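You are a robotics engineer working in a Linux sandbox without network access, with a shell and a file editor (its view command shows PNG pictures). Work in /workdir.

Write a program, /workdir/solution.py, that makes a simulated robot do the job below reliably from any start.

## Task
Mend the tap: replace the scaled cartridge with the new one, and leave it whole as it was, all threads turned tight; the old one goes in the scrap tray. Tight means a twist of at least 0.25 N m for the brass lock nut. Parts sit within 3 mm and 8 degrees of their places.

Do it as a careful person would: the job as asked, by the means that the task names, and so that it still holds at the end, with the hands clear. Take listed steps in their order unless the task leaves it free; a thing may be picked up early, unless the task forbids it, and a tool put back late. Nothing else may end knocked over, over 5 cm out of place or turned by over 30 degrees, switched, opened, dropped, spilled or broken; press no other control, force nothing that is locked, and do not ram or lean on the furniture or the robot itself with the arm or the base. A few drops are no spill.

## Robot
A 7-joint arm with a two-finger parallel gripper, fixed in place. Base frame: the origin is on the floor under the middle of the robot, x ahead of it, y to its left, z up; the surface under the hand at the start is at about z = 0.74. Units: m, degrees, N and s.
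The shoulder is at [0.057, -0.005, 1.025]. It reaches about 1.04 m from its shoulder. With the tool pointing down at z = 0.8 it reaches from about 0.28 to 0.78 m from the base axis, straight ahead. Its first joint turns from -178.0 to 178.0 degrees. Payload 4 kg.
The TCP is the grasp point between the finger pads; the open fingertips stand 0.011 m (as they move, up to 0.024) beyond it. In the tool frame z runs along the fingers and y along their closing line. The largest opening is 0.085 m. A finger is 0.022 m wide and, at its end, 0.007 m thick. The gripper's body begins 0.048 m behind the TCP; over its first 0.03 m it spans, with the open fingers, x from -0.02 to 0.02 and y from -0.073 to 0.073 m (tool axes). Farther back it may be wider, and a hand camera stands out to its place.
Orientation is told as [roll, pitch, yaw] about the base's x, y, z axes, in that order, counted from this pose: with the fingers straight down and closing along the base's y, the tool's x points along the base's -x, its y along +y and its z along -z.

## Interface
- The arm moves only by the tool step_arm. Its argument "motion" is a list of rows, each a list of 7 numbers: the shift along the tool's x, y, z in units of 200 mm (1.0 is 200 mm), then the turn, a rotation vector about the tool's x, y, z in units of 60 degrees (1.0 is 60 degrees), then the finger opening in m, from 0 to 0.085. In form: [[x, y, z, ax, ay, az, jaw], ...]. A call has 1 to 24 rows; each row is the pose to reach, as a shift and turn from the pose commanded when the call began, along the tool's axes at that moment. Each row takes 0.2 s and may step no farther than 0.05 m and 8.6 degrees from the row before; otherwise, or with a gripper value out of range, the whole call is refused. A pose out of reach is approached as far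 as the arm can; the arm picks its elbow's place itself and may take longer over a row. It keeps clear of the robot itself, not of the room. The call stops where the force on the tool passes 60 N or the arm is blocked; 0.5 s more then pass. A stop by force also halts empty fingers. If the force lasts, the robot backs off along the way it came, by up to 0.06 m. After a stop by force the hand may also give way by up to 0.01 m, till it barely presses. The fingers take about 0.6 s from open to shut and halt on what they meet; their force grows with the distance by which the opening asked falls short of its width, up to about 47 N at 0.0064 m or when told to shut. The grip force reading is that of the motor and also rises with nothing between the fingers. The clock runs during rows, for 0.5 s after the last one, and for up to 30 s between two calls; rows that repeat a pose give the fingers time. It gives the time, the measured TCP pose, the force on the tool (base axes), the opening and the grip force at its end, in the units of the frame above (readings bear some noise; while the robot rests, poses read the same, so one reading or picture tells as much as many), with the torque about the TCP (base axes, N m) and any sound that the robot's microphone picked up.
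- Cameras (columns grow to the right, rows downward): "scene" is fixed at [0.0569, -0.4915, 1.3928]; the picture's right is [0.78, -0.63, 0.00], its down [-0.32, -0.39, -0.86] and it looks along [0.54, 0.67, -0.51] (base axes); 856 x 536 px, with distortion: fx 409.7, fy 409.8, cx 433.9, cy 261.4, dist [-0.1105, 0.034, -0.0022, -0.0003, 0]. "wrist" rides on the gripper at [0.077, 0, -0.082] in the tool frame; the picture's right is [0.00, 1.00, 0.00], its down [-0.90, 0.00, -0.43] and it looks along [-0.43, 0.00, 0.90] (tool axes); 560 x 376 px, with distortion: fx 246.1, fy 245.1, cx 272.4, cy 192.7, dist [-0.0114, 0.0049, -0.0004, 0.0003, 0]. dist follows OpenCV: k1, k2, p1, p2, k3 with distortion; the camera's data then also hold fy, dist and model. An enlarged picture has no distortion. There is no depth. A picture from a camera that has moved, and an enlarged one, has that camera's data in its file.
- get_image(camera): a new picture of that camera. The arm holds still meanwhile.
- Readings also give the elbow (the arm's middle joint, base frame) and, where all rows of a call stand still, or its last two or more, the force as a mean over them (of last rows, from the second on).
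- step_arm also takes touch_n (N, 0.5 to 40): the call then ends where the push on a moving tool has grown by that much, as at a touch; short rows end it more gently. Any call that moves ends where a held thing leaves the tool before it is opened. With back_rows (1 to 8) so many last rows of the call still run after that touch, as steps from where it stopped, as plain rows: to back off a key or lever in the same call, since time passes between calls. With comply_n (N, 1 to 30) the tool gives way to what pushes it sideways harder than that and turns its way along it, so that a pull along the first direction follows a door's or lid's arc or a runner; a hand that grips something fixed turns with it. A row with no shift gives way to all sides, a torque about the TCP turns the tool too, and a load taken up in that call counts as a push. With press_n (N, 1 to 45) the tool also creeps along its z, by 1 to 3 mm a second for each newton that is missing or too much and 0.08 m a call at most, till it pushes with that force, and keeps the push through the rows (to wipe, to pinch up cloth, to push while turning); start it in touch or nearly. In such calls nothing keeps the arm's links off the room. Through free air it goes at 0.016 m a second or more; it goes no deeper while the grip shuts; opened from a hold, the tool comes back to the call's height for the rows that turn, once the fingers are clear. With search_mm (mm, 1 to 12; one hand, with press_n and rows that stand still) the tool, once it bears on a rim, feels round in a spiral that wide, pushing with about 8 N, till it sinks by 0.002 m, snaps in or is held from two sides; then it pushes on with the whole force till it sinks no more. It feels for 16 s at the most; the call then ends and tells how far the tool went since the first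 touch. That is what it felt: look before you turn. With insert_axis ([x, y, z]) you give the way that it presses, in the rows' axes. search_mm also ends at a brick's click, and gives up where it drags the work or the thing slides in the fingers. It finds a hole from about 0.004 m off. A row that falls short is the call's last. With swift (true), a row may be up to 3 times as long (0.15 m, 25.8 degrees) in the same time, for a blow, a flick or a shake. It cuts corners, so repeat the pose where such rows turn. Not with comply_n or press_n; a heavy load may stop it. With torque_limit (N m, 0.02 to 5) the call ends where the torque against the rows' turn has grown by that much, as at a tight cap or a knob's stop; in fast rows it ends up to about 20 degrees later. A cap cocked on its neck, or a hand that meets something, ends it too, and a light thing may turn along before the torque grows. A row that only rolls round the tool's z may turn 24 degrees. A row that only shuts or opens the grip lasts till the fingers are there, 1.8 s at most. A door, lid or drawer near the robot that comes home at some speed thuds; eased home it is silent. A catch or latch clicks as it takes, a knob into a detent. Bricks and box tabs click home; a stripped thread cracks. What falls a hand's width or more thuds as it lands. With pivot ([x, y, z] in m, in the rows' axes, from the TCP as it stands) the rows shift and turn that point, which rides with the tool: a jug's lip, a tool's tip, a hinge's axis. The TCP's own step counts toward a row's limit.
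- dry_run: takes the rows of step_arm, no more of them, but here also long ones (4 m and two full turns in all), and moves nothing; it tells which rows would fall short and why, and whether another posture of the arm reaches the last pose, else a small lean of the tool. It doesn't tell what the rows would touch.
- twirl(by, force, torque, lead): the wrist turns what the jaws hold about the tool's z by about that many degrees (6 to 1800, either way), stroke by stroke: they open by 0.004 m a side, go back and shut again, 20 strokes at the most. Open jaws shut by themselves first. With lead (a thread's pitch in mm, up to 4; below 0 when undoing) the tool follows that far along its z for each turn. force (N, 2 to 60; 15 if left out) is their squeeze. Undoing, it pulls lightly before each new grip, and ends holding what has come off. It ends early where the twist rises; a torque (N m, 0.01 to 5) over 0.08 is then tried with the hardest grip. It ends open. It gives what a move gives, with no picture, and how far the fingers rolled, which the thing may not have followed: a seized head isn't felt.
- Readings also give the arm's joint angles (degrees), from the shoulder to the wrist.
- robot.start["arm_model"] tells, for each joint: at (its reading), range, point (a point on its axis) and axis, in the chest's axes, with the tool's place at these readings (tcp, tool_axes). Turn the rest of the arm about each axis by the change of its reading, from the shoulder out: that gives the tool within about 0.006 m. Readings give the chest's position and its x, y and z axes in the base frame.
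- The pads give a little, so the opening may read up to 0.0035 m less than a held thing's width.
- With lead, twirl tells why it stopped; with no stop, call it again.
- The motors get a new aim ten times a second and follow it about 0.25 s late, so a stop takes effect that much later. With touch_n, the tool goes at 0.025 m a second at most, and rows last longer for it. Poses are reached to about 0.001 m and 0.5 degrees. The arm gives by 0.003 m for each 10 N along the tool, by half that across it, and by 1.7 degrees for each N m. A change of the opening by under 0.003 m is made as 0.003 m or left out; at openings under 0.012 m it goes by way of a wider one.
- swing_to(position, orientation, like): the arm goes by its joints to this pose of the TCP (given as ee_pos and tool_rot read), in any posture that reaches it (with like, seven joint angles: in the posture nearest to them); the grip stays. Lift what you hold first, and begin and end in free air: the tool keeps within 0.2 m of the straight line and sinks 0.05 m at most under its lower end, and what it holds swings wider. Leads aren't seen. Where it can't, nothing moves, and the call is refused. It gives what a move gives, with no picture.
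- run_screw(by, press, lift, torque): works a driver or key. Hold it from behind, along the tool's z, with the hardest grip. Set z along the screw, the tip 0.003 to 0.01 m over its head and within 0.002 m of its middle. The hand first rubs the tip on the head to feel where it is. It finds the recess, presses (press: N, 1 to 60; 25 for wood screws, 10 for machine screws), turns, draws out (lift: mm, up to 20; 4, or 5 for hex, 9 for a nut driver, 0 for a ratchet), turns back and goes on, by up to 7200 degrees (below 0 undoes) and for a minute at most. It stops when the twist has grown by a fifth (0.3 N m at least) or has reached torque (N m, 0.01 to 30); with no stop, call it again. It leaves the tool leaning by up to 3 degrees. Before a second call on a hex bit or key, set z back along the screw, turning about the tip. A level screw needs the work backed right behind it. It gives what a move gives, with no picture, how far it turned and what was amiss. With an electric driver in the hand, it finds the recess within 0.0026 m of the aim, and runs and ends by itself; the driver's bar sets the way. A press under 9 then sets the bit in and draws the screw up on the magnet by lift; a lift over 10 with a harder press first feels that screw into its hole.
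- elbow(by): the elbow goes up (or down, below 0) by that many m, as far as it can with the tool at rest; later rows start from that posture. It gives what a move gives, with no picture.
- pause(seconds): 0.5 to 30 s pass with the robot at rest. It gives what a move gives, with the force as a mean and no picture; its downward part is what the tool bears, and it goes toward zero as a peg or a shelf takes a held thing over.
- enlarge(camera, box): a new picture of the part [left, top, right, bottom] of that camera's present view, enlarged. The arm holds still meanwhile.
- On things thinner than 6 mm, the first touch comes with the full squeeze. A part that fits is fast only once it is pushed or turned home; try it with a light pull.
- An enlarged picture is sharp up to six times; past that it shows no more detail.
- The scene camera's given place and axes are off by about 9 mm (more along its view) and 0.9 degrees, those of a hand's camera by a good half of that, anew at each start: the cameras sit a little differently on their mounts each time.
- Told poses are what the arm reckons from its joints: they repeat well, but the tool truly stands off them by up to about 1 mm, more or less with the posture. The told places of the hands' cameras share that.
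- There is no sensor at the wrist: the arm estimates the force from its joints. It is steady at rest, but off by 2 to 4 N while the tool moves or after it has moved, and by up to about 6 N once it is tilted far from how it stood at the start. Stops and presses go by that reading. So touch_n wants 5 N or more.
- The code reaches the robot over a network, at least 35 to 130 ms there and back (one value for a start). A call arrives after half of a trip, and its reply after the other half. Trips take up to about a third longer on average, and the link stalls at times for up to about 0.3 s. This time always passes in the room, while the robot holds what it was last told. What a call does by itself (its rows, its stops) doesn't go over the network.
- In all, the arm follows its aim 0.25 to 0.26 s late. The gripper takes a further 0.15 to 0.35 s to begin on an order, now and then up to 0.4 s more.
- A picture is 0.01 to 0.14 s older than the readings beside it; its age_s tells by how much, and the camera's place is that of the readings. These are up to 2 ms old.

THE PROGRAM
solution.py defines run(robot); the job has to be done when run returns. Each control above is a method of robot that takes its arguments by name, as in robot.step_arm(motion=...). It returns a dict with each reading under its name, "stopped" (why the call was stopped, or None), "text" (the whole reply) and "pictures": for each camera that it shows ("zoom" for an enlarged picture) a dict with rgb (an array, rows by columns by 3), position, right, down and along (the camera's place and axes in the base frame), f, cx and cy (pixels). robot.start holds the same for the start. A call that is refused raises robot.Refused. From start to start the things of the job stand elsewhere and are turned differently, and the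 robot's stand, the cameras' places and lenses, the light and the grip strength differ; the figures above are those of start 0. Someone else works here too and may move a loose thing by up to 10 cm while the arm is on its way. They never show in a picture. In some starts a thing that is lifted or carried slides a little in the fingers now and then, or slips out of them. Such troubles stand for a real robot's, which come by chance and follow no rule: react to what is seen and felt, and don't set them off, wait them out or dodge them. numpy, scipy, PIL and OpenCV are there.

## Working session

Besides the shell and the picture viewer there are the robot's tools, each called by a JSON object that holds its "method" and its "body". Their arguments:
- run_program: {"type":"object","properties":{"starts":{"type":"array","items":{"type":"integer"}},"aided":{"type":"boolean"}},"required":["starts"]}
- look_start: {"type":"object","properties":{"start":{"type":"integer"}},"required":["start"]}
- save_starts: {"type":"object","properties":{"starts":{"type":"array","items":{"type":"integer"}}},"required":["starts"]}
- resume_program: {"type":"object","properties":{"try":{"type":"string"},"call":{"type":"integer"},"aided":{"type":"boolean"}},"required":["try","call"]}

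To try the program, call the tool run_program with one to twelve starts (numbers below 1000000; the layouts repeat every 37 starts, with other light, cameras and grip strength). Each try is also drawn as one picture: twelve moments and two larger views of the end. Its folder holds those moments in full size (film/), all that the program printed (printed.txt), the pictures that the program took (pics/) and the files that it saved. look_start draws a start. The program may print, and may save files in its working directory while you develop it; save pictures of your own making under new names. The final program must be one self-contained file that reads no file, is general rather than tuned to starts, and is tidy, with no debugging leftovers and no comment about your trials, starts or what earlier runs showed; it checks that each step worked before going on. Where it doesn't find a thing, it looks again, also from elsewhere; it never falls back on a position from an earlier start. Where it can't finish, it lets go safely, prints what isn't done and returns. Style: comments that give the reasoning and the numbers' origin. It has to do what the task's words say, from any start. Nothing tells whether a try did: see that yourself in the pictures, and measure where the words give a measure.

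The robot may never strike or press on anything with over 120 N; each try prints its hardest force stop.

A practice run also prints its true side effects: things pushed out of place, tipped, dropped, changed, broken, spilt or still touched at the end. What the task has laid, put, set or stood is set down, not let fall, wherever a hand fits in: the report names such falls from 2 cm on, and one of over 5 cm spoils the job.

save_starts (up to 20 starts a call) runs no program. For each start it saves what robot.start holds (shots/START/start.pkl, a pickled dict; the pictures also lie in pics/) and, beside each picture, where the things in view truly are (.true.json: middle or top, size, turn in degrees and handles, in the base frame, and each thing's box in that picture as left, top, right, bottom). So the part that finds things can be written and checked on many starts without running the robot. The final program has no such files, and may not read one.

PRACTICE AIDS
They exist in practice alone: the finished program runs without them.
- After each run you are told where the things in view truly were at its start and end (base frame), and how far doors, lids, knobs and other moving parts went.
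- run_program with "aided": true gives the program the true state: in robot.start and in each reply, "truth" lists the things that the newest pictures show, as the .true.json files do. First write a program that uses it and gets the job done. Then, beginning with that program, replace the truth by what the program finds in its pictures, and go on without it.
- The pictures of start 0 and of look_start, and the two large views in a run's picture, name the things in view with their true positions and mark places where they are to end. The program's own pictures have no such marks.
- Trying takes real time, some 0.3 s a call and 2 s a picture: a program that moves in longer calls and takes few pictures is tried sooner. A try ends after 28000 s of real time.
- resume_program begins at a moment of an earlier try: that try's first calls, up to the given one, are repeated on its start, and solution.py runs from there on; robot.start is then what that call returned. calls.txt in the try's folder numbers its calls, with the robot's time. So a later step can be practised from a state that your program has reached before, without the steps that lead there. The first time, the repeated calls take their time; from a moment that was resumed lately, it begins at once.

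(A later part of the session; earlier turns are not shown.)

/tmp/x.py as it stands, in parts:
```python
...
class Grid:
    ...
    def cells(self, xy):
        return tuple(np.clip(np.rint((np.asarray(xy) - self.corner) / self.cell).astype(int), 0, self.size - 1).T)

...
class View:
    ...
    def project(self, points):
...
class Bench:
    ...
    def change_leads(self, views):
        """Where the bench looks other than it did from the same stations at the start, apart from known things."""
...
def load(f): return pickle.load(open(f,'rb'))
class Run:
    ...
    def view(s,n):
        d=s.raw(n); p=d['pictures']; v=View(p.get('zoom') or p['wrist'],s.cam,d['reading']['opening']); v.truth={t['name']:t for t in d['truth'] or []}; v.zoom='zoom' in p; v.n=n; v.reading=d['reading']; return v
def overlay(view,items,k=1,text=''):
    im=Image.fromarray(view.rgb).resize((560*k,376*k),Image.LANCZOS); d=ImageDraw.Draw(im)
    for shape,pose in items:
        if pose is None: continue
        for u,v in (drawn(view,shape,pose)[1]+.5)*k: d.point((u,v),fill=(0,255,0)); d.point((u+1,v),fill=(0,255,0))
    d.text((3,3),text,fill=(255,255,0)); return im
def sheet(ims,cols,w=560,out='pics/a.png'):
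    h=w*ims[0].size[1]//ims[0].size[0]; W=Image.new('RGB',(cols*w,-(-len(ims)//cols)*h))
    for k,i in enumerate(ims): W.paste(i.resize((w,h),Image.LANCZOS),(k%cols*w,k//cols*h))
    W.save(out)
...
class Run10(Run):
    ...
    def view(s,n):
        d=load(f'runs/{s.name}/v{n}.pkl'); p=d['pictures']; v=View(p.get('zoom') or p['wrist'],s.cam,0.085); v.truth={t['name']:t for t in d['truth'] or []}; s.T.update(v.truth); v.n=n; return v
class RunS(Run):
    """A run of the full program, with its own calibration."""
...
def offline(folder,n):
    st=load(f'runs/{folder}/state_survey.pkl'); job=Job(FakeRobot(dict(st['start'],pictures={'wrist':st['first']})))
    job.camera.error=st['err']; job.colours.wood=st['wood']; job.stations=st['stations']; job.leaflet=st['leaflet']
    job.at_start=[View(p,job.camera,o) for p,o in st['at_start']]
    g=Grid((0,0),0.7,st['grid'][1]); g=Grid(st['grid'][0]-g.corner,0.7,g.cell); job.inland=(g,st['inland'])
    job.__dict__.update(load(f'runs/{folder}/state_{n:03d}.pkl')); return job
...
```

```bash
cd /workdir && cat src/d_fit.py src/e_camera.py src/f_colour.py src/g_arm.py; cat dev/log.py dev/main.py dev/full.py
```

```text
# ---------------------------------------------------------------------------------------------------- fitting shapes

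LEVEL, FREE = [0, 1, 5], [0, 1, 2, 3, 4, 5]  # the motions, as refine() numbers them, of a thing on the bench and of any


def sample(image, pixels):
    pixels = pixels.astype(np.float32).reshape(len(pixels), -1, 2)
    if np.iscomplexobj(image):
        return sample(image.real, pixels) + 1j * sample(image.imag, pixels)
    return cv2.remap(np.ascontiguousarray(image), pixels[..., 0], pixels[..., 1], cv2.INTER_LINEAR)


def drawn(view, shape, pose):
    """The shape's outline in a view, where the hand doesn't hide it: points, pixels, normals and lengths in mm."""
    points, ways, lengths = shape.outline(pose, view.eye())
    pixels = view.project(points)
    along = view.project(points + ways * MM) - pixels
    size = np.linalg.norm(along, axis=1) + 1e-9
    lengths = lengths * size * np.linalg.norm(points - view.eye(), axis=1) / (view.focal[0] * MM)
    keep = (sample(view.edges()[1], pixels)[:, 0] > 0) & (points[:, 2] > BENCH - MM)
    return points[keep], pixels[keep], ((along[:, 1] - 1j * along[:, 0]) / size)[keep], lengths[keep]


def across(view, pixels, normals, offsets):
    """How well the picture's edges agree with the outline, at these offsets (px) along its normals."""
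    spots = pixels[:, None] + offsets[None, :, None] * np.stack([normals.real, normals.imag], axis=1)[:, None]
    found = sample(view.edges()[0], spots) * np.conj(normals ** 2)[:, None]
    return np.maximum(found.real - np.abs(found.imag), 0), spots


def scan(view, shape, poses, reach, cell=0.0016):
    """Slides each pose over the level square within reach; gives the best place for each, the best first."""
    blur = cell * view.focal[0] / np.linalg.norm(poses[0][:3, 3] - view.eye())
    edges = view.edges()[0]
    soft = np.pad(cv2.GaussianBlur(edges.real.copy(), (0, 0), 0.7 * blur) + 1j * cv2.GaussianBlur(edges.imag.copy(), (0, 0), 0.7 * blur), 1)
    shifts = Grid((0, 0), reach, cell).xy.reshape(-1, 2).astype(np.float32)
    found = []
    for pose in poses:
        points, pixels, normals, lengths = drawn(view, shape, pose)
        if len(points) < 20:
            continue
        some = slice(None, None, 1 + len(points) // 130)
        points, pixels, weights = points[some], pixels[some], (np.conj(normals ** 2) * lengths)[some] * some.step
        # Each point slides at its own rate, which keeps the perspective right.
        rates = np.stack([view.project(points + step) - view.project(points - step) for step in np.eye(3)[:2] * 0.01], axis=-1)
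        spots = (pixels[..., None].astype(np.float32) + 1.5 + (rates / 0.02).astype(np.float32) @ shifts.T).astype(np.int32)
        scores = (weights.astype(np.complex64) @ soft[spots[:, 1].clip(0, len(soft) - 1), spots[:, 0].clip(0, soft.shape[1] - 1)]).real
        found.append((scores.max() / np.sqrt(lengths.sum()), shifted(pose, np.r_[shifts[scores.argmax()], 0])))
    return [pose for _, pose in sorted(found, key=lambda f: -f[0])]


def refine(views, shape, pose, free, axes=np.eye(3), reaches=(4, 3, 2, 1.2, 0.8, 0.6)):
    """Pulls the outline onto the nearest edges, sought within a shrinking reach (mm). 'free' numbers the motions
    allowed: 0 to 2 are shifts along the axes, 3 to 5 turns about them."""
    for reach in reaches:
        rows, gaps = [], []
        for view in views:
            points, pixels, normals, lengths = drawn(view, shape, pose)
            if len(points) < 10:
                continue
            scale = MM * view.focal[0] / np.linalg.norm(pose[:3, 3] - view.eye())
            offsets = np.linspace(-1, 1, 25) * max(reach * scale, 2.0)
            agree, spots = across(view, pixels, normals, offsets)
            best = (agree * np.sqrt(sample(view.edges()[2], spots)) * np.exp(-(offsets / offsets[-1]) ** 2)).argmax(axis=1)
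            weight = np.sqrt(lengths) * agree[np.arange(len(best)), best] / scale
            motions = [a * MM for a in axes.T] + [np.cross(a, points - pose[:3, 3]) * np.radians(1) for a in axes.T]
            rates = [((view.project(points + motions[k]) - pixels) @ [1, 1j] * np.conj(normals)).real for k in free]
            rows.append(np.column_stack(rates) * weight[:, None])
            gaps.append(offsets[best] * weight)
        if not rows:
            break
        rows, gaps, step = np.concatenate(rows), np.concatenate(gaps), np.zeros(6)
        for _ in range(3):
            trust = rows / (1 + ((gaps - rows @ step[free]) / (0.4 * reach)) ** 2)[:, None]
            step[free] = np.linalg.solve(trust.T @ rows + 0.02 * np.eye(len(free)), trust.T @ gaps)
        pose = shifted(pose, axes @ step[:3] * MM)
        pose[:3, :3] = Rotation.from_rotvec(axes @ step[3:], degrees=True).as_matrix() @ pose[:3, :3]
    return pose


def match(views, shape, pose, strict=False):
    """The share of the outline that lies within 0.4 mm of an edge, and the outline's length in mm. One straight edge
    may suit much of an outline, so the strict share is that of the direction which matches least."""
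    ways = np.exp(1j * np.radians(np.arange(0, 180, 15)))
    hit, whole = np.zeros((2, len(ways)))
    for view in views:
        _, pixels, normals, lengths = drawn(view, shape, pose)
        if len(pixels):
            scale = MM * view.focal[0] / np.linalg.norm(pose[:3, 3] - view.eye())
            weights = lengths[:, None] * 2 * (normals[:, None] * ways).real ** 2
            hit += across(view, pixels, normals, np.linspace(-1, 1, 5) * max(0.4 * scale, 0.7))[0].max(axis=1) @ weights
            whole += weights.sum(axis=0)
    return (hit / np.maximum(whole, 60.0)).min() if strict else hit.mean() / max(whole.mean(), 60.0), whole.mean()


def best_fit(view, shape, families, reach, cell=0.0016, tries=4, free=LEVEL, strict=False):
    """Of the best few poses of each family, slid on their level and refined, the one that explains most edges and is
    contradicted least. Gives the pose, its matched share (chance gives 0.15) and its outline's length."""
    fits = [(None, 0.0, 0.0)]
    for poses in families:
        for pose in scan(view, shape, poses, reach, cell)[:tries]:
            pose = refine([view], shape, pose, free)
            fits.append((pose, *match([view], shape, pose, strict)))
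    return max(fits, key=lambda fit: fit[1] ** 2 * fit[2])


class Camera:
    """The hand camera sits a little off its told place. Only with the right error do all views agree about the
    bench's stains and grain, and do the open pads show where they are."""

    def __init__(self, start):
        self.in_tool = np.linalg.inv(tool_frame(start)) @ camera_frame(start["pictures"]["wrist"])
        self.error = np.eye(4)
        self.seen, self.pairs = [], []

    def calibrate(self, views, colours):
        self.error, self.seen, self.pairs = np.eye(4), [], []
        for view in views:
            self.add(view, colours.masks(view)["wood"])
        self.solve()

    def add(self, view, wood):
        eye = view.eye()
        grid = Grid(eye, min(0.5, 1.3 * (eye[2] - BENCH)), 0.0012)
        grey = cv2.cvtColor(view.flat(view.rgb, grid), cv2.COLOR_RGB2GRAY)
        mask = cv2.morphologyEx(view.flat(wood, grid), cv2.MORPH_CLOSE, np.ones((15, 15), np.uint8))
        mask = cv2.erode(mask * view.flat(view.clear(), grid), np.ones((15, 15), np.uint8))
        keys, words = cv2.SIFT_create(1500, contrastThreshold=0.012).detectAndCompute(grey, mask)
        if len(keys) < 10:
            return
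        # OpenCV's SIFT tells places a quarter pixel too far down and right.
        spots = grid.place(np.array([k.pt[::-1] for k in keys]) - 0.25)
        pixels = view.project(np.c_[spots, np.full(len(spots), BENCH)])
        for other, other_pixels, other_words in self.seen:
            near = np.linalg.norm(spots[:, None] - other.on_level(other_pixels)[None], axis=2) < 0.05
            found = cv2.BFMatcher().knnMatch(words, other_words, k=2, mask=near.astype(np.uint8))
            good = np.array([(m[0].queryIdx, m[0].trainIdx) for m in found
                             if len(m) == 2 and m[0].distance < 0.7 * m[1].distance])
            if len(good) >= 8:
                self.pairs.append((view, pixels[good[:, 0]], other, other_pixels[good[:, 1]]))
        self.seen.append((view, pixels, words))

    def solve(self):
        """Matches are good to about 0.8 mm; the told place to about 6 mm and 0.6 degrees."""
        def misfit(error, pads=None):
            self.error = frame(error[3:] * 0.006 if pads is None else (0, 0, 0), *error[:3] * 0.6)
            if pads is not None:
                self.error[:3, 3] = np.linalg.inv(self.in_tool)[:3, 3] - self.error[:3, :3] @ pads
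            return np.concatenate([(a.on_level(pa) - b.on_level(pb)).ravel() / 0.0008 for a, pa, b, pb in self.pairs] + [error])

        rough = least_squares(misfit, np.zeros(6), loss="soft_l1", f_scale=2.0, bounds=(-3, 3)).x
        misfit(rough)
        # The bench leaves the camera's shift unsure by 2 mm. The pads pin it, and the bench then tells the turn alone.
        pads = []
        for view, _, _ in self.seen:
            bare = View(view.picture, self, None)
            pose = refine([bare], PADS, view.tool, [0, 1], view.pose()[:3, :3], reaches=(4, 3, 2, 1, 1))
            pads.append(moved(np.linalg.inv(view.pose()), pose[:3, 3]))
        pads = np.median(pads, axis=0)
        misfit(least_squares(misfit, rough[:3], loss="cauchy", bounds=(-3.5, 3.5), args=(pads,)).x, pads)


# ---------------------------------------------------------------------------------------------------- colours

def tints(rgb):
    """log(R / G), log(B / G) and log(G). Shade changes only the last, a colour cast only shifts the first two."""
    red, green, blue = np.log(cv2.GaussianBlur(rgb.astype(np.float32), (0, 0), 1.0) + 6).transpose(2, 0, 1)
    return np.dstack([red - green, blue - green, green])


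class Colours:
    """Tells colours by how they differ from the bench's wood, which lies under the hand at the start."""

    def __init__(self, view):
        grid = Grid(view.tool[:3, 3], 0.25, 0.004)
        near = view.flat(tints(view.rgb), grid)[view.flat(view.clear() * (view.rgb.max(axis=2) < 250), grid) > 0]
        # Floor, robot and paper are greyer than the wood, stains and shadows darker.
        near = near[near[:, 1] <= np.median(near[:, 1])]
        self.wood = np.median(near[near[:, 2] >= np.median(near[:, 2])], axis=0)

    def masks(self, view):
        red, blue, light = (tints(view.rgb) - self.wood).transpose(2, 0, 1)
        clear = view.clear() > 0
        wood = (np.abs(red) < 0.13) & (np.abs(blue) < 0.17) & clear
        light = light - (np.median(light[wood]) if wood.any() else 0.0)
        found = {"wood": wood, "red": red > 0.55, "blue": (red < -0.27) & (blue - red > 0.85), "brass": blue < -0.3,
                 "dark": (red < -0.06) & (blue > 0.17) & (light < -0.35), "paper": (blue > 0.15) & (red < 0) & (light > -0.1)}
        return {name: (mask & clear).astype(np.uint8) for name, mask in found.items()}

    def patches(self, view, colour, least, height):
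        """Patches of a colour that have the bench's wood round them, unlike bricks, floor and the leaflet's drawings."""
        masks, grid = self.masks(view), Grid(view.eye(), 0.7, 0.002)
        wood, seen = view.flat(masks["wood"], grid, height), view.flat(view.clear(), grid, height)
        mask = cv2.morphologyEx(view.flat(masks[colour], grid, height), cv2.MORPH_CLOSE, np.ones((5, 5), np.uint8))
        found = []
        for cells in grid.blobs(mask, least):
            inside = cv2.fillConvexPoly(np.zeros_like(mask), cv2.convexHull(np.column_stack(grid.cells(cells)[::-1]).astype(np.int32)), 1)
            around = (cv2.dilate(inside, np.ones((31, 31), np.uint8)) > inside) & (seen > 0)
            if np.ptp(cells, axis=0).max() < 0.3 and wood[around].sum() > 0.4 * around.sum():
                found.append(cells)
        return found


# ---------------------------------------------------------------------------------------------------- the arm

class Setback(Exception):
    """A step went wrong in a way that another attempt may mend."""


class Arm:
    """Collects rows with to() and wait(), and sends them with run(). Its yaw is never wrapped: the twist, which is
    the yaw less the hand's bearing from the base, has to stay between 0 and 360, where the last joint ends."""

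    FLIP = np.diag([-1.0, 1.0, -1.0])

    def __init__(self, robot):
        self.robot, self.reading, self.queue, self.unsent, self.heard = robot, robot.start, [], [], ""
        model = robot.start["arm_model"]
        self.shoulder = np.array([*model["point"][0][:2], model["point"][1][2]]) + robot.start["chest position"]
        self.jaw = min(0.085, self.reading["opening"])
        self.sync()

    def bearing(self, xy):
        return heading(np.asarray(xy)[:2] - self.shoulder[:2])

    def twist(self, tool):
        return (heading(tool[:, 0]) - self.bearing(tool[:3, 3])) % 360.0

    def overreach(self, tool):
        """1 if the arm, with its elbow up, would come within 7 mm of straight or 5 degrees of the wrist's limit of 117;
        -1 if it would fold to near the elbow's limit, which leaves 0.24 m from shoulder to wrist; else 0.
        The lengths are those of the arm's model: upper arm, forearm, and from the wrist to the TCP."""
        upper, fore, hand = 0.421, 0.314, 0.31
        line = moved(tool, hand * UP) - self.shoulder
        span = np.linalg.norm(line)
        at_wrist = np.degrees(np.arccos(np.clip((span ** 2 + fore ** 2 - upper ** 2) / (2 * span * fore), -1, 1)))
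        outward, rising = unit(heading((np.hypot(*line[:2]), line[2])) - at_wrist)
        forearm = np.r_[outward * unit(heading(line)), rising]
        return -1 if span < 0.26 else int(span > upper + fore - 0.007 or forearm @ tool[:3, 2] > -np.cos(np.radians(112)))

    def here(self):
        return np.array(self.reading["ee_pos"], float)

    def force(self):
        return np.array(self.reading.get("mean force", self.reading["ft_force"]), float)

    def pose(self):
        return frame(self.pos, *self.angles)

    def sync(self):
        """After a stop, the robot's commanded pose is the measured one."""
        roll, pitch, yaw = self.reading["tool_rot"]
        # The last joint reads about the twist less 180, which tells on which side of its dead zone the hand is.
        about = self.bearing(self.here()) + self.reading["joint angles"][6] + 180.0
        self.pos, self.angles = self.here(), np.array([about + wrap(yaw - about), pitch, roll])
        self.sent = self.pose()

    def state(self, pose):
        roll, pitch = heading((pose[2, 2], pose[2, 1])), -np.degrees(np.arcsin(pose[2, 0]))
        return np.r_[pose[:3, 3], self.bearing(pose[:3, 3]) + self.twist(pose), pitch, roll]

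    def to(self, goal=None, yaw=None, jaw=None, step=0.045, turn=8.0):
        """A straight move to a point or a pose, by at most this step and turn a row."""
        start = np.r_[self.pos, self.angles]
        end = self.state(goal) if np.ndim(goal) == 2 else np.r_[self.pos if goal is None else goal, self.angles]
        end[3] = end[3] if yaw is None else yaw
        self.pos, self.angles, self.jaw = end[:3], end[3:], self.jaw if jaw is None else min(jaw, 0.085)
        count = max(1, int(np.ceil(max(np.linalg.norm((end - start)[:3]) / step, np.abs((end - start)[3:]).sum() / turn))))
        self.queue += [(start + (end - start) * i / count, self.jaw) for i in range(1, count + 1)]
        return self

    def wait(self, rows):
        self.queue += [(np.r_[self.pos, self.angles], self.jaw)] * rows
        return self

    def rows(self, queue):
        """The rows as step_arm takes them, and whether one of them is so long that it needs 'swift'."""
        rows, spin, swift, last = [], np.zeros(3), False, self.sent
        axes = self.sent[:3, :3] @ self.FLIP
        for state, jaw in queue:
            pose = frame(state[:3], *state[3:])
            vector = Rotation.from_matrix(axes.T @ pose[:3, :3] @ self.FLIP).as_rotvec(degrees=True)
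            spin = vector * (1.0 - 360.0 / np.linalg.norm(vector)) if np.linalg.norm(vector - spin) > 180.0 else vector
            step = np.linalg.inv(last) @ pose
            swift |= np.linalg.norm(step[:3, 3]) > 0.0495 or np.degrees(Rotation.from_matrix(step[:3, :3]).magnitude()) > 8.55
            rows.append(np.r_[axes.T @ (state[:3] - self.sent[:3, 3]) / 0.2, spin / 60.0, jaw].tolist())
            last = pose
        return rows, bool(swift), last

    def reaches(self, pose):
        """Asks the robot whether its joints allow this pose."""
        reply = self.robot.dry_run(motion=self.rows([(self.state(pose), self.jaw)])[0])
        return "fall short" not in reply["text"]

    def wound(self):
        """Whether the shoulder is turned aside or the wrist bent over, so that a joint would run into its end later."""
        joints = self.reading["joint angles"]
        return abs(wrap(joints[0] - self.bearing(self.pos))) > 45 or joints[5] < 0

    def unwind(self, tool):
        """Swings to a pose in free air with the elbow up."""
        state = self.state(tool)
        like = [self.bearing(state[:3]), 25, 0, 57, 0, 98, self.twist(tool) - 180]
        self.reading = self.robot.swing_to(position=state[:3].tolist(), orientation=[state[5], state[4], wrap(state[3])], like=like)
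        self.sync()

    def elbow(self, by):
        self.reading = self.robot.elbow(by=by)
        self.sync()

    def run(self, **options):
        """Sends the rows, 24 to a call. If the arm stops, tells why and keeps the rows that are left in 'unsent'."""
        queue, self.queue, self.heard = self.queue, [], ""
        for first in range(0, len(queue), 24):
            rows, swift, pose = self.rows(queue[first:first + 24])
            self.reading = self.robot.step_arm(motion=rows, **options, **({"swift": True} if swift else {}))
            self.sent, self.heard = pose, self.heard + self.reading.get("heard", "")
            stopped = self.reading["stopped"] or ("out of reach" if "out of reach" in self.reading["text"] else None)
            if stopped:
                row = re.search(r"row (\d+)", stopped)
                self.unsent = queue[first + (int(row[1]) - 1 if row else 0):]
                self.sync()
                return stopped
        return None

    def resume(self):
        state = self.unsent[-1][0]
        self.queue, self.pos, self.angles = self.unsent, state[:3], state[3:]
        return self




# ---------------------------------------------------------------- development only
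import pickle, sys
class Spy:
    """Logs every call and keeps every picture."""
    def __init__(s, robot):
        s.r=robot; s.start=robot.start; s.Refused=robot.Refused; s.n=0; s.tag=''; s.truth={}; s.f=open('log.txt','w'); s.last=robot.start
        s.keep(robot.start,'start')
    def say(s,*a):
        s.f.write(" ".join(str(x) for x in a)+"\n"); s.f.flush()
    def keep(s,r,name):
        for t in r.get('truth') or []:
            if 'centre' in t: s.truth[t['name']]=t
        if r['pictures']:
            pics={k:v for k,v in r['pictures'].items() if k!='scene' or name!='start'}
            pickle.dump(dict(pictures=pics,truth=r.get('truth'),reading={k:v for k,v in s.last.items() if k not in('pictures','truth')}),open(f'p{s.n:03d}_{name}.pkl','wb'))
    def __getattr__(s,name):
        def call(**kw):
            r=getattr(s.r,name)(**kw); s.n+=1
            tag=[]; f=sys._getframe(1)
            while f and len(tag)<2:
                if f.f_code.co_name not in('run','call','look','zoom','grip','release','<lambda>','<module>','send','go','attempt','mend','travel','view_from','<listcomp>','<genexpr>'): tag.append(f.f_code.co_name)
                f=f.f_back
            if 'ee_pos' in r:
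                s.last=r
                keys=('mean force','time','ee_pos','tool_rot','ft_','opening','grip_force','joint angles','elbow','chest','joints allow')
                x=[l[:110] for l in r['text'].split('\n') if not l.startswith(keys)]
                o={k:v for k,v in kw.items() if k not in('motion','swift')}
                p=r['ee_pos']
                s.say(s.n,tag[0],f"t{r['time']} n{len(kw.get('motion',[]))} [{p[0]*1e3:.1f} {p[1]*1e3:.1f} {(p[2]-.74)*1e3:.1f}]",r['tool_rot'],'F',r.get('mean force',r['ft_force']),'Tz',r['ft_torque'][2],'op',round(r['opening']*1e3,1),round(r['grip_force']),'q7',round(r['joint angles'][6]),o or '',x or '')
            if name=='dry_run': s.say(s.n,'dry',r['text'][:90]); return r
            s.keep(r,'_'.join(tag[::-1]))
            return r
        return call
    def tell(s,*names):
        for n,t in s.truth.items():
            if any(k in n for k in names): s.say('     T',n,t['centre'],t['yaw'],'tilt',t['tilt'],t['foot_top_z'])
import warnings; warnings.filterwarnings("ignore",message="Gimbal")
def _a(p): return np.round(Rotation.from_matrix(p[:3,:3]).as_euler('xyz',degrees=True),1).tolist()
def _m(p,z=0): return np.round((p[:3,3]-[0,0,z])*1000,1).tolist()
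def spy_on(robot):
    import builtins
    spy=Spy(robot); g=globals(); bf=g['best_fit']
    def best(view,shape,*a,**k):
        p,s,l=bf(view,shape,*a,**k); nm=[n for n,v in g.items() if v is shape][0]
        spy.say('   fit',nm,round(s,2),*((_m(p,BENCH),_a(p),int(l)) if p is not None else ())); return p,s,l
    g['best_fit']=best
    def note(self,view,score,change):
        f=sys._getframe(1).f_code.co_name
        spy.say('   note',f,[round(float(x),4) if isinstance(x,(float,np.floating)) else x for x in score if np.ndim(x)==0],*((_m(change),_a(change)) if change is not None else ()))
        if self.held and spy.truth: spy.tell({OLD:'scaled'}.get(self.held,self.held))
    Job.note=note
    def pr(*a): spy.say('>>>',*a); builtins.print(f'[{spy.n}]',*a)
    g['print']=pr
    run_=Arm.run
    return spy
def keep_state(job,spy):
    """State after every attempt, for resumed runs."""
    att=job.attempt
    def attempt(*a):
        r=att(*a); spy.say('=== done',a[0].__name__,*a[1:],r,'tap',_m(job.tap,BENCH) if job.tap is not None else None)
        if a[0].__name__=='survey' and r:
            st=dict(err=job.camera.error,in_tool=job.camera.in_tool,wood=job.colours.wood,at_start=[(v.picture,v.opening) for v in job.at_start],stations=job.stations,
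                    grid=(job.inland[0].corner,job.inland[0].cell),inland=job.inland[1],leaflet=job.leaflet,first=job.latest.picture,shoulder=job.arm.shoulder,
                    start={k:v for k,v in spy.start.items() if k not in('pictures','truth')})
            pickle.dump(st,open('state_survey.pkl','wb')); spy.say('   leaflet',job.leaflet is not None and (_m(job.leaflet,BENCH),_a(job.leaflet)),'cam',_m(job.camera.error),_a(job.camera.error),'new',job.places.get(NEW,np.eye(4))[:2,3])
        pickle.dump({k:getattr(job,k) for k in('tap','tray','places')},open(f'state_{spy.n:03d}.pkl','wb'))
        return r
    job.attempt=attempt
def revive(spy,folder,n,now=True):
    """A Job as it was after call n of an earlier try."""
    st=pickle.load(open(f'/workdir/runs/{folder}/state_survey.pkl','rb')); real=spy.start
    spy.start=dict(st['start'],pictures={'wrist':st['first']}); job=Job(spy); spy.start=real
    job.camera.error=st['err']; job.colours.wood=st['wood']; job.stations=st['stations']; job.leaflet=st['leaflet']
    job.at_start=[View(p,job.camera,o) for p,o in st['at_start']]
    g=Grid((0,0),0.7,st['grid'][1]); g=Grid(st['grid'][0]-g.corner,0.7,g.cell); job.inland=(g,st['inland'])
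    job.__dict__.update(pickle.load(open(f'/workdir/runs/{folder}/state_{n:03d}.pkl','rb')))
    if now:
        job.arm.reading=real if 'ee_pos' in real else spy.pause(seconds=0.5); job.arm.sync(); job.arm.jaw=0.0 if job.held else min(0.085,job.arm.reading['opening'])
    return job
def guarded(spy,f):
    import traceback
    try: f()
    except Exception as e:
        spy.say(traceback.format_exc()); print('CRASH',repr(e)[:200])
def run(robot):
    spy=spy_on(robot); job=Job(spy); keep_state(job,spy); guarded(spy,job.mend)
```

```bash
cd /workdir && cat dev/e_drop2.py; ls runs/039_start150 | head -80; cat runs/039_start150/printed.txt | head -60
```

```text
def run(robot):
    spy=spy_on(robot); job=Job(spy); keep_state(job,spy)
    rng=np.random.default_rng(int(abs(spy.start['ee_pos'][0]*1e5)+abs(spy.start['ee_pos'][1]*1e7))+SEED)
    plan={k:rng.random()<p for k,p in ODDS.items()}; arm=job.arm; real=arm.run; phase=['']
    att=job.attempt
    def attempt(step,*n): phase[0]=step.__name__; return att(step,*n)
    job.attempt=attempt
    def run_(**o):
        key=(job.held,'on' if phase[0]=='put_on' else 'off')
        if plan.get(key) and sys._getframe(2).f_code.co_name=='travel' and len(arm.queue)>=6:
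            plan[key]=False; q=arm.queue; k=int(rng.integers(0,max(1,len(q)-5)))
            arm.queue=q[:k]+[(s,min(0.085,job.handle.width+0.014)) for s,_ in q[k:k+3]]; real()
            print('MONKEY drops',*key,'at',np.round((arm.here()-[0,0,BENCH])*1000).tolist())
            arm.sync(); arm.to(jaw=0.0).wait(1); real(); arm.sync()
            if arm.reading['opening']>0.005: arm.to(jaw=0.085).wait(2); real(); arm.to(arm.pos+0.03*UP).to(jaw=0.0).wait(1); real()
            return 'the held thing left the tool'
        return real(**o)
    arm.run=run_
    find=job.find
    def find_(name):
        v=find(name); spy.say('   found',name,bool(v)); spy.tell({OLD:'scaled'}.get(name,name)); return v
    job.find=find_
    way=job.way_to; odd={'tip':rng.random()<0.4,**{n:rng.random()<0.12 for n in PARTS}}
    def way_(name):
        if name=='lever' and odd['tip'] and not perched(name,job.places[name]):
            odd['tip']=False
            for h,t,_ in job.grasps(name,job.places[name]):
                if h is TIP and job.fits(t,0.04,0.006): print('MONKEY tip'); return h,t,0.018
        if odd[name]: odd[name]=False; print('MONKEY cramps',name); return None
        return way(name)
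    job.way_to=way_
    guarded(spy,job.mend)
SEED=0
ODDS={('lever','off'):0.3,('shroud','off'):0.8,('nut','off'):0.4,(OLD,'off'):0.25,(NEW,'on'):0.25,('nut','on'):0.25,('shroud','on'):0.4,('lever','on'):0.3}
calls.txt
film
film.png
log.txt
p000_start.pkl
p002_succeeds_survey.pkl
p004_succeeds_survey.pkl
p007_succeeds_survey.pkl
p009_succeeds_survey.pkl
p011_succeeds_survey.pkl
p012_succeeds_survey.pkl
p019_lift_clear_regard.pkl
p029_lift_clear_regard.pkl
p036_recover_locate.pkl
p038_sightings_examine.pkl
p040_sightings_examine.pkl
p042_find_sightings.pkl
p044_find_sightings.pkl
p046_find_sightings.pkl
p048_find_sightings.pkl
p050_sightings_examine.pkl
p052_sightings_examine.pkl
p071_lift_clear_regard.pkl
p077_sightings_examine.pkl
p079_sightings_examine.pkl
p081_sightings_examine.pkl
p083_find_sightings.pkl
p085_find_sightings.pkl
p087_find_sightings.pkl
p089_find_sightings.pkl
p091_sightings_examine.pkl
p093_sightings_examine_tap.pkl
p100_sightings_examine.pkl
p102_sightings_examine.pkl
p105_recover_locate.pkl
p107_sightings_examine.pkl
p109_find_sightings.pkl
p111_find_sightings.pkl
p113_find_sightings.pkl
p115_find_sightings.pkl
p117_sightings_examine.pkl
p119_sightings_examine_tap.pkl
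p126_sightings_examine.pkl
p128_sightings_examine.pkl
p131_recover_locate.pkl
p133_sightings_examine.pkl
p135_find_sightings.pkl
p137_find_sightings.pkl
p139_find_sightings.pkl
p141_find_sightings.pkl
p143_sightings_examine.pkl
p145_sightings_examine_tap.pkl
p152_sightings_examine.pkl
p154_sightings_examine.pkl
p157_recover_locate.pkl
p159_sightings_examine.pkl
p161_find_sightings.pkl
p163_find_sightings.pkl
p165_find_sightings.pkl
p167_find_sightings.pkl
p169_sightings_examine.pkl
p171_sightings_examine_tap.pkl
p178_sightings_examine.pkl
p180_sightings_examine.pkl
p183_recover_locate.pkl
p185_sightings_examine.pkl
p187_find_sightings.pkl
p189_find_sightings.pkl
p191_find_sightings.pkl
p193_find_sightings.pkl
p195_sightings_examine.pkl
p197_sightings_examine_tap.pkl
p199_find__find.pkl
p201_sightings_examine.pkl
p203_find_sightings.pkl
p205_find_sightings.pkl
p207_find_sightings.pkl
p209_find_sightings.pkl
p211_sightings_examine.pkl
p213_sightings_examine_tap.pkl
[30] MONKEY drops shroud off at [409.0, 151.0, 191.0]
[32] Setback: the shroud slipped out of the fingers.
[72] MONKEY drops nut off at [547.0, -16.0, 193.0]
[74] Setback: the nut slipped out of the fingers.
[97] Setback: the fingers didn't find the nut.
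[123] Setback: the fingers didn't find the nut.
[149] Setback: the fingers didn't find the nut.
[175] Setback: the fingers didn't find the nut.
[234] Setback: the fingers met something on the way down.
[257] Setback: the fingers didn't find the nut.
[278] Setback: the fingers didn't find the nut.
[302] Setback: the fingers didn't find the nut.
[326] Setback: the fingers didn't find the nut.
[350] Setback: the fingers didn't find the nut.
[374] Setback: the fingers didn't find the nut.
[394] Not done: take the nut off; put the old cartridge in the tray; put the new cartridge on; put the nut on; put the shroud on; put the lever on; check the tap.
```

```bash
cd /workdir && tail -40 runs/039_start143/log.txt | cut -c1-220; cat runs/039_start143/printed.txt | tail -30 | cut -c1-250
```

```text
255 dry every row is in reach
256 dry every row is in reach
257 run_ t481.4 n21 [543.2 -148.4 129.2] [0.3, 70.1, 105.4] F [0.58, -0.71, -0.52] Tz -0.04 op 42.0 56 q7 -72  
258 run_ t483.8 n8 [543.4 -148.5 94.3] [0.0, 70.1, 105.2] F [0.0, 1.0, 1.7] Tz 0.11 op 42.0 56 q7 -74 {'touch_n': 6} ['stopped in row 7: the force on the tool changed by as much as was asked; the commanded pose now lies 
259 run_ t487.2 n14 [529.6 -99.6 28.7] [-0.1, 0.0, 104.9] F [-1.4, 0.3, 2.5] Tz -0.02 op 42.0 57 q7 -31  
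260 run_ t489.0 n2 [529.5 -99.7 28.7] [0.0, 0.0, 105.0] F [-1.0, 1.46, -1.08] Tz -0.01 op 59.5 0 q7 -31  
261 run_ t490.2 n3 [529.6 -99.0 76.9] [0.0, 0.0, 105.0] F [-0.2, 0.7, 0.3] Tz 0.04 op 59.5 0 q7 -34  
262 run_ t493.9 n14 [548.4 -169.7 138.1] [0.0, 0.3, -75.3] F [1.32, 0.28, -0.5] Tz 0.04 op 85.2 0 q7 98  
   fit LEVER 0.45 [529.0, -95.7, 6.6] [0.0, 17.0, -73.8] 530
   found lever True
     T chrome mixer lever [0.539, -0.134, 0.75] 15.0 tilt 17 [0.718, 0.782]
264 run_ t496.8 n4 [530.6 -102.6 70.1] [0.0, 17.4, -73.9] F [0.05, 1.58, -2.24] Tz -0.06 op 60.4 0 q7 103  
   note look_again [0.6121, 395.7311] [0.0, -0.1, 0.0] [-0.0, 0.0, 0.0]
266 run_ t499.6 n7 [530.3 -102.5 29.3] [0.0, 17.4, -73.9] F [-0.6, 1.5, -0.4] Tz 0.09 op 60.4 0 q7 103 {'touch_n': 7} 
267 run_ t501.9 n2 [530.3 -102.5 29.5] [0.0, 17.4, -73.9] F [-0.62, 1.59, -0.36] Tz 0.08 op 42.0 56 q7 103  
268 run_ t503.0 n2 [530.9 -102.4 59.8] [0.0, 17.4, -73.9] F [0.6, -0.1, -2.1] Tz 0.01 op 42.0 56 q7 103  
   note regard [0.5865] [1.5, 0.2, -3.3] [0.0, 0.1, 0.0]
     T chrome mixer lever [0.539, -0.134, 0.78] 15.0 tilt 17 [0.749, 0.812]
270 run_ t508.4 n20 [699.7 -0.8 192.6] [0.0, 0.6, 179.4] F [0.94, 1.77, -2.0] Tz -0.03 op 42.0 56 q7 -6  
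   note regard [0.4805] [0.6, 0.1, -3.8] [0.0, 4.0, 0.0]
     T chrome mixer lever [0.663, 0.002, 0.922] -94.0 tilt 4 [0.902, 0.941]
272 run_ t509.7 n3 [702.9 -0.6 187.9] [0.0, -3.6, 179.4] F [0.36, 1.19, -0.79] Tz -0.13 op 42.0 56 q7 -5  
273 run_ t511.2 n5 [701.6 0.1 177.6] [0.0, -3.6, 179.4] F [-1.4, 1.0, -0.1] Tz 0.01 op 42.0 56 q7 -5 {'touch_n': 7} ['stopped in row 5: the force on the tool changed by as much as was asked; the commanded pose now lies o
274 run_ t514.4 n3 [700.9 0.4 167.1] [-0.1, -3.0, 179.4] F [-2.63, 1.67, 3.1] Tz 0.0 op 42.0 56 q7 -6 {'press_n': 10, 'search_mm': 3} ['the tool went since the first touch: [-0.0008, 0.0004, -0.0105]', 'stopped in row 3:
275 run_ t515.8 n2 [700.9 0.4 167.1] [-0.2, -3.0, 179.4] F [-0.89, 0.58, -1.3] Tz 0.01 op 59.5 0 q7 -6  
276 run_ t517.1 n4 [700.1 0.7 204.9] [0.1, 0.1, 179.4] F [-0.7, -0.5, -1.2] Tz 0.06 op 59.5 0 q7 -6  
277 run_ t518.9 n2 [700.1 0.8 204.7] [0.1, 0.1, 179.4] F [-0.65, -0.36, -1.17] Tz 0.05 op 0.0 45 q7 -6  
278 run_ t520.7 n6 [699.8 1.1 192.1] [0.1, 0.3, 179.4] F [0.1, 0.1, -1.1] Tz 0.03 op 0.0 45 q7 -6 {'touch_n': 6} ['stopped in row 6: the force on the tool changed by as much as was asked; the commanded pose now lies on t
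279 run_ t522.3 n5 [700.1 1.0 191.9] [-0.1, 0.1, 179.4] F [-3.67, -0.42, 12.7] Tz 0.16 op 0.0 47 q7 -6  
280 run_ t523.8 n5 [699.9 1.0 191.7] [0.0, 0.6, 179.4] F [-6.47, 0.12, 26.63] Tz 0.13 op 0.0 47 q7 -6  
281 run_ t525.4 n5 [699.6 1.0 190.6] [0.1, 0.6, 179.5] F [-10.32, -0.08, 38.9] Tz 0.2 op 0.0 47 q7 -6  ['heard: snap']
282 run_ t526.8 n4 [699.9 0.9 190.7] [0.0, 0.0, 179.5] F [-2.1, 1.1, 3.1] Tz 0.15 op 0.0 47 q7 -6  
   note press_home ['lever', 'press', True, -0.0003]
283 run_ t527.7 n2 [699.7 0.3 210.5] [0.0, -0.1, 179.4] F [-0.3, 0.6, -1.7] Tz -0.05 op 0.0 45 q7 -5  
284 run_ t528.8 n2 [700.1 -0.6 240.7] [0.1, -0.1, 179.4] F [0.0, 0.3, -0.1] Tz 0.0 op 0.0 44 q7 -5  
=== done put_on lever True tap [699.7, 0.5, 0.0]
285 run_ t530.3 n4 [629.6 4.6 268.6] [-0.1, -0.3, 178.9] F [0.21, 0.84, -0.74] Tz -0.08 op 85.2 0 q7 -7  
   note inspect [0.5888, 556.243] [0.3, 0.7, 0.0] [0.0, 0.0, -2.8]
=== done inspect True tap [699.7, 0.5, 0.0]
>>> The tap is mended, and the old cartridge is in the tray.
[20] MONKEY drops lever off at [668.0, 10.0, 200.0]
[22] Setback: the lever slipped out of the fingers.
[85] MONKEY drops nut off at [591.0, -236.0, 127.0]
[87] Setback: the nut slipped out of the fingers.
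[184] MONKEY drops shroud on at [482.0, 65.0, 187.0]
[186] Setback: the shroud slipped out of the fingers.
[233] Setback: the lever slipped out of the fingers.
[286] The tap is mended, and the old cartridge is in the tray.
```

View /workdir/runs/039_start150/film.png

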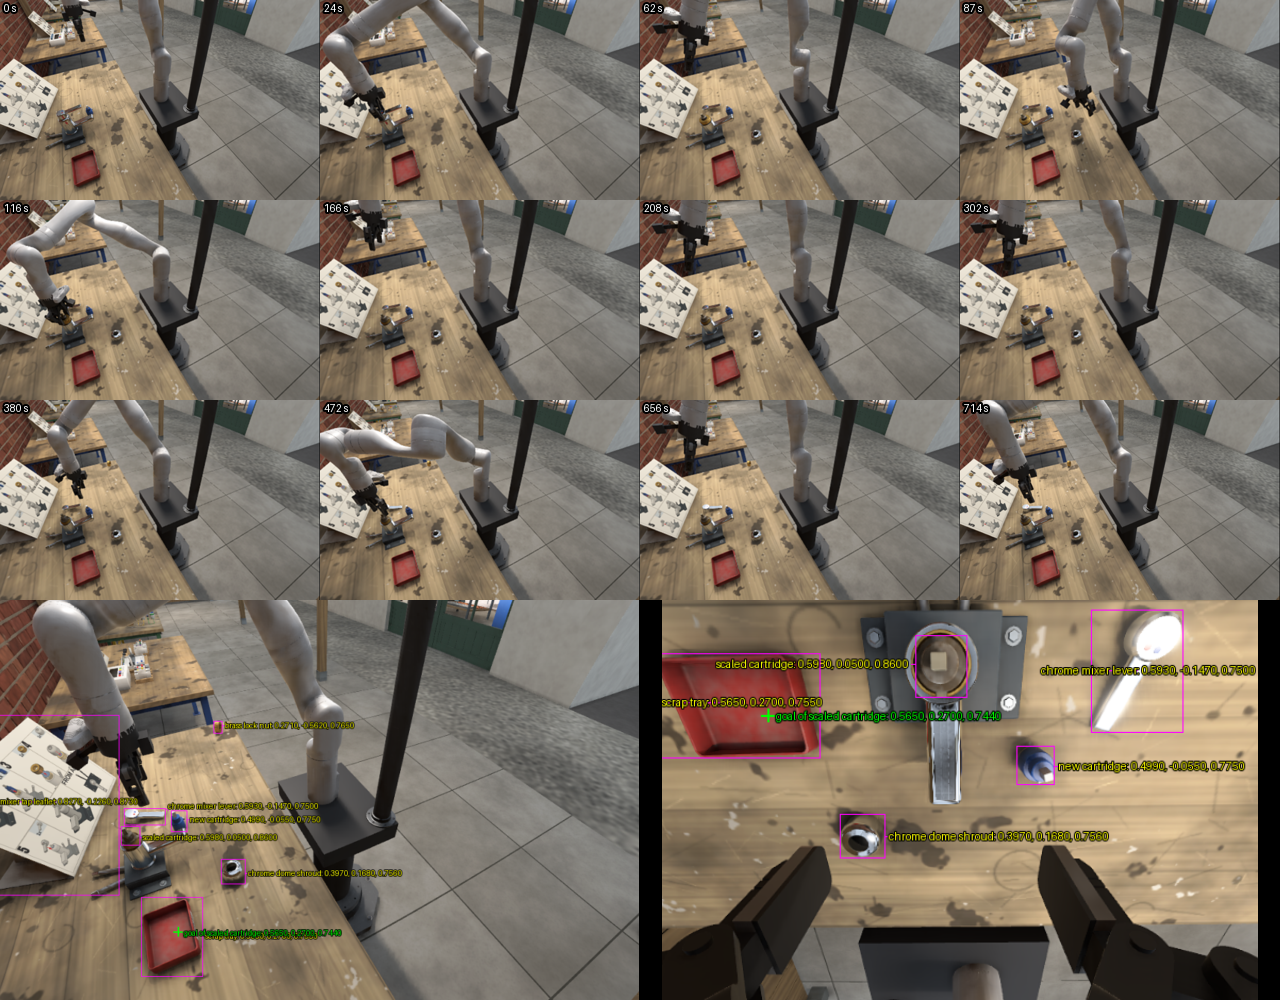

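```bash
cd /workdir && cat dev/x.sh; cat dev/lib.py | head -60; ls dev
```

```text
#!/bin/bash
cd /workdir; f=$1; shift; cat src/[a-y]_*.py dev/lib.py $f > /tmp/x.py; python3 /tmp/x.py "$@"

import pickle,glob,time,sys
from PIL import Image,ImageDraw
def load(f): return pickle.load(open(f,'rb'))
class Run:
    def __init__(s,name,cal=(2,4)):
        s.name=name; d=s.raw(0); st=dict(d['reading'],pictures=d['pictures']); s.start=st
        s.cam=Camera(st)
        s.col=Colours(s.view(0))
        for n in (0,)+tuple(cal): v=s.view(n); s.cam.add(v,s.col.masks(v)['wood'])
        s.cam.solve()
    def raw(s,n): return load(glob.glob(f'runs/{s.name}/p{n:03d}_*.pkl')[0])
    def nums(s,tag): return sorted(int(f.split('/p')[-1][:3]) for f in glob.glob(f'runs/{s.name}/p*{tag}*.pkl'))
    def view(s,n):
        d=s.raw(n); p=d['pictures']; v=View(p.get('zoom') or p['wrist'],s.cam,d['reading']['opening']); v.truth={t['name']:t for t in d['truth'] or []}; v.zoom='zoom' in p; v.n=n; v.reading=d['reading']; return v
def overlay(view,items,k=1,text=''):
    im=Image.fromarray(view.rgb).resize((560*k,376*k),Image.LANCZOS); d=ImageDraw.Draw(im)
    for shape,pose in items:
        if pose is None: continue
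        for u,v in (drawn(view,shape,pose)[1]+.5)*k: d.point((u,v),fill=(0,255,0)); d.point((u+1,v),fill=(0,255,0))
    d.text((3,3),text,fill=(255,255,0)); return im
def sheet(ims,cols,w=560,out='pics/a.png'):
    h=w*ims[0].size[1]//ims[0].size[0]; W=Image.new('RGB',(cols*w,-(-len(ims)//cols)*h))
    for k,i in enumerate(ims): W.paste(i.resize((w,h),Image.LANCZOS),(k%cols*w,k//cols*h))
    W.save(out)
def ang(p): return np.round(Rotation.from_matrix(p[:3,:3]).as_euler('xyz',degrees=True),1)
def mm(p): return np.round((p[:3,3]-[0,0,BENCH])*1000,1)
np.set_printoptions(suppress=True,linewidth=200)
class Run10(Run):
    def __init__(s,k):
        s.name=f'010_start{k}'; s.start=load(f'runs/{s.name}/vA.pkl'); s.cam=Camera(s.start); s.T={}
        for n in 'ABC': s.cam.add(s.view(n))
        s.cam.solve()
    def view(s,n):
        d=load(f'runs/{s.name}/v{n}.pkl'); p=d['pictures']; v=View(p.get('zoom') or p['wrist'],s.cam,0.085); v.truth={t['name']:t for t in d['truth'] or []}; s.T.update(v.truth); v.n=n; return v
class RunS(Run):
    """A run of the full program, with its own calibration."""
    def __init__(s,name):
        s.name=name; d=s.raw(0); s.start=dict(d['reading'],pictures=d['pictures']); s.cam=Camera(s.start); s.st=load(f'runs/{name}/state_survey.pkl'); s.cam.error=s.st['err']
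class FakeRobot:
    Refused=RuntimeError
    def __init__(s,st): s.start=st
    def dry_run(s,**k): return {'text':'every row is in reach'}
def offline(folder,n):
    st=load(f'runs/{folder}/state_survey.pkl'); job=Job(FakeRobot(dict(st['start'],pictures={'wrist':st['first']})))
    job.camera.error=st['err']; job.colours.wood=st['wood']; job.stations=st['stations']; job.leaflet=st['leaflet']
    job.at_start=[View(p,job.camera,o) for p,o in st['at_start']]
    g=Grid((0,0),0.7,st['grid'][1]); g=Grid(st['grid'][0]-g.corner,0.7,g.cell); job.inland=(g,st['inland'])
    job.__dict__.update(load(f'runs/{folder}/state_{n:03d}.pkl')); return job
import json
class Pics:
    """The pictures of a run without logs; the camera is uncorrected."""
    def __init__(s,name):
        s.name=name; p=s.pic(0); tool=frame((0,0,0)); s.cam=Camera.__new__(Camera); s.cam.error=np.eye(4)
        s.cam.in_tool=load('runs/020_start57/state_survey.pkl')['in_tool']; s.col=Colours(s.view(0))
    def pic(s,n):
        f=[f for f in glob.glob(f'runs/{s.name}/pics/{n:03d}_*.png') if 'scene' not in f][0]
        return dict(json.load(open(f[:-3]+'json')),rgb=np.array(Image.open(f).convert('RGB')))
    def view(s,n,op=0.085): return View(s.pic(n),s.cam,op)
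aided1.py
e1.py
e_drop.py
e_drop2.py
e_flip.py
e_hit.py
e_nudge.py
e_pull.py
e_pull2.py
e_pull3.py
e_sunk.py
e_tap.py
ed.py
f.sh
fallback_022.py
final.py
fitshape.py
full.py
lg.sh
lib.py
log.py
main.py
mk.sh
pm.py
pv.py
s2.sh
shapes0.py
sk.sh
slips.py
survey.py
survey2.py
t_b2.py
t_b3.py
t_blue.py
t_cal.py
t_cal2.py
t_col.py
t_dark.py
t_dark2.py
t_dir.py
t_dir2.py
t_g.py
t_lean.py
t_lv.py
t_nudge.py
t_perch.py
t_perch2.py
t_perch3.py
t_sh.py
t_sh2.py
t_spot.py
t_spot2.py
t_survey.py
t_tq.py
t_tq2.py
v0.py
x.sh
```

```bash
cd /workdir && export OMP_NUM_THREADS=1 && ls runs/039_start150/state_* && cat > dev/t_far.py <<'E'
name='039_start150'
fs=sorted(glob.glob(f'runs/{name}/state_0*.pkl')); n=int(fs[2][-7:-4]); print(n)
job=offline(name,n); R=RunS(name)
views=[R.view(k) for k in (83,85,87,89)]
for v in views: v.camera=job.camera
P=np.array([0.271,-0.562,0.765]); ims=[]
for v in views:
    im=overlay(v,[]); d=ImageDraw.Draw(im); u=v.project(P); d.ellipse((u[0]-15,u[1]-15,u[0]+15,u[1]+15),outline=(255,0,0)); ims.append(im); print(u)
g,inl=job.inland; print(inl[g.cells(P[:2])]); print(job.change_leads(views))
ims.append(Image.fromarray((np.clip(inl*1000,0,255)).astype(np.uint8)[::-1,::-1]).convert('RGB').resize((560,376)))
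sheet(ims,3,480)
import json
for f in sorted(glob.glob('shots/10[0-3]*/start.pkl'))[:37]:
    s=load(f); print(np.round(s['pictures']['scene']['position'],2),np.round(s['ee_pos'],2),end=' | ')
E
dev/x.sh dev/t_far.py
```

```text
runs/039_start150/state_012.pkl
runs/039_start150/state_023.pkl
runs/039_start150/state_052.pkl
runs/039_start150/state_394.pkl
runs/039_start150/state_survey.pkl
52
[507.4088047 231.4715616]
[583.50685496 390.95326058]
[533.36097507 412.33468189]
[619.96515991 278.62865714]
0.036000002
[array([ 0.58082652, -0.11958639])]
[0.05 0.64 1.39] [ 0.39 -0.24  1.14] | [-6.44  2.44  2.34] [0.37 0.05 1.14] | [0.05 0.64 1.39] [ 0.3  -0.22  1.19] | [0.21 0.64 1.39] [ 0.38 -0.26  1.16] | [0.06 0.64 1.39] [0.23 0.3  1.12] | [ 0.4  -0.64  1.39] [ 0.42 -0.05  1.14] | [ 0.4  -0.64  1.39] [0.4  0.24 1.12] | [ 0.4  -0.64  1.39] [0.38 0.26 1.14] | [ 0.05 -0.64  1.39] [ 0.4  -0.23  1.17] | [ 0.22 -0.64  1.4 ] [ 0.46 -0.07  1.1 ] | [ -4.5  -10.96   2.22] [ 0.35 -0.29  1.18] | [ 0.4  -0.64  1.4 ] [0.46 0.05 1.11] | [0.41 0.64 1.39] [ 0.42 -0.16  1.15] | [ 0.41 -0.64  1.39] [ 0.34 -0.16  1.17] | [ 0.4  -0.64  1.39] [0.37 0.28 1.13] | [ 0.4  -0.64  1.39] [0.38 0.26 1.12] | [0.4  0.5  1.39] [0.36 0.09 1.15] | [ 0.39 -0.64  1.39] [0.38 0.25 1.14] | [0.4  0.64 1.39] [ 0.4 -0.3  1.1] | [0.05 0.64 1.55] [ 0.32 -0.3   1.11] | [ 0.06 -0.49  1.39] [0.5  0.17 1.11] | [ 0.22 -0.65  1.55] [-0.06 -0.37  1.12] | [0.4  0.64 1.55] [0.22 0.31 1.19] | [0.4  0.49 1.39] [ 0.23 -0.37  1.12] | [0.4  0.49 1.39] [ 0.36 -0.29  1.18] | [ 0.4  -0.49  1.39] [0.19 0.32 1.15] | [ 0.06 -0.64  1.39] [0.37 0.08 1.14] | [0.41 0.64 1.39] [0.47 0.03 1.11] | [ -4.15 -11.01   2.28] [ 0.4  -0.15  1.14] | [0.4  0.64 1.39] [ 0.25 -0.28  1.17] | [ 0.23 -0.64  1.39] [ 0.45 -0.08  1.14] | [0.4  0.49 1.55] [0.37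 0.06 1.18] | [ 0.23 -0.64  1.39] [0.4  0.23 1.1 ] | [0.22 0.64 1.39] [ 0.37 -0.04  1.17] | [ 0.41 -0.49  1.55] [0.42 0.07 1.12] | [ -3.88 -10.92   2.33] [ 0.28 -0.25  1.14] | [0.06 0.49 1.39] [0.35 0.15 1.2 ] | 
```

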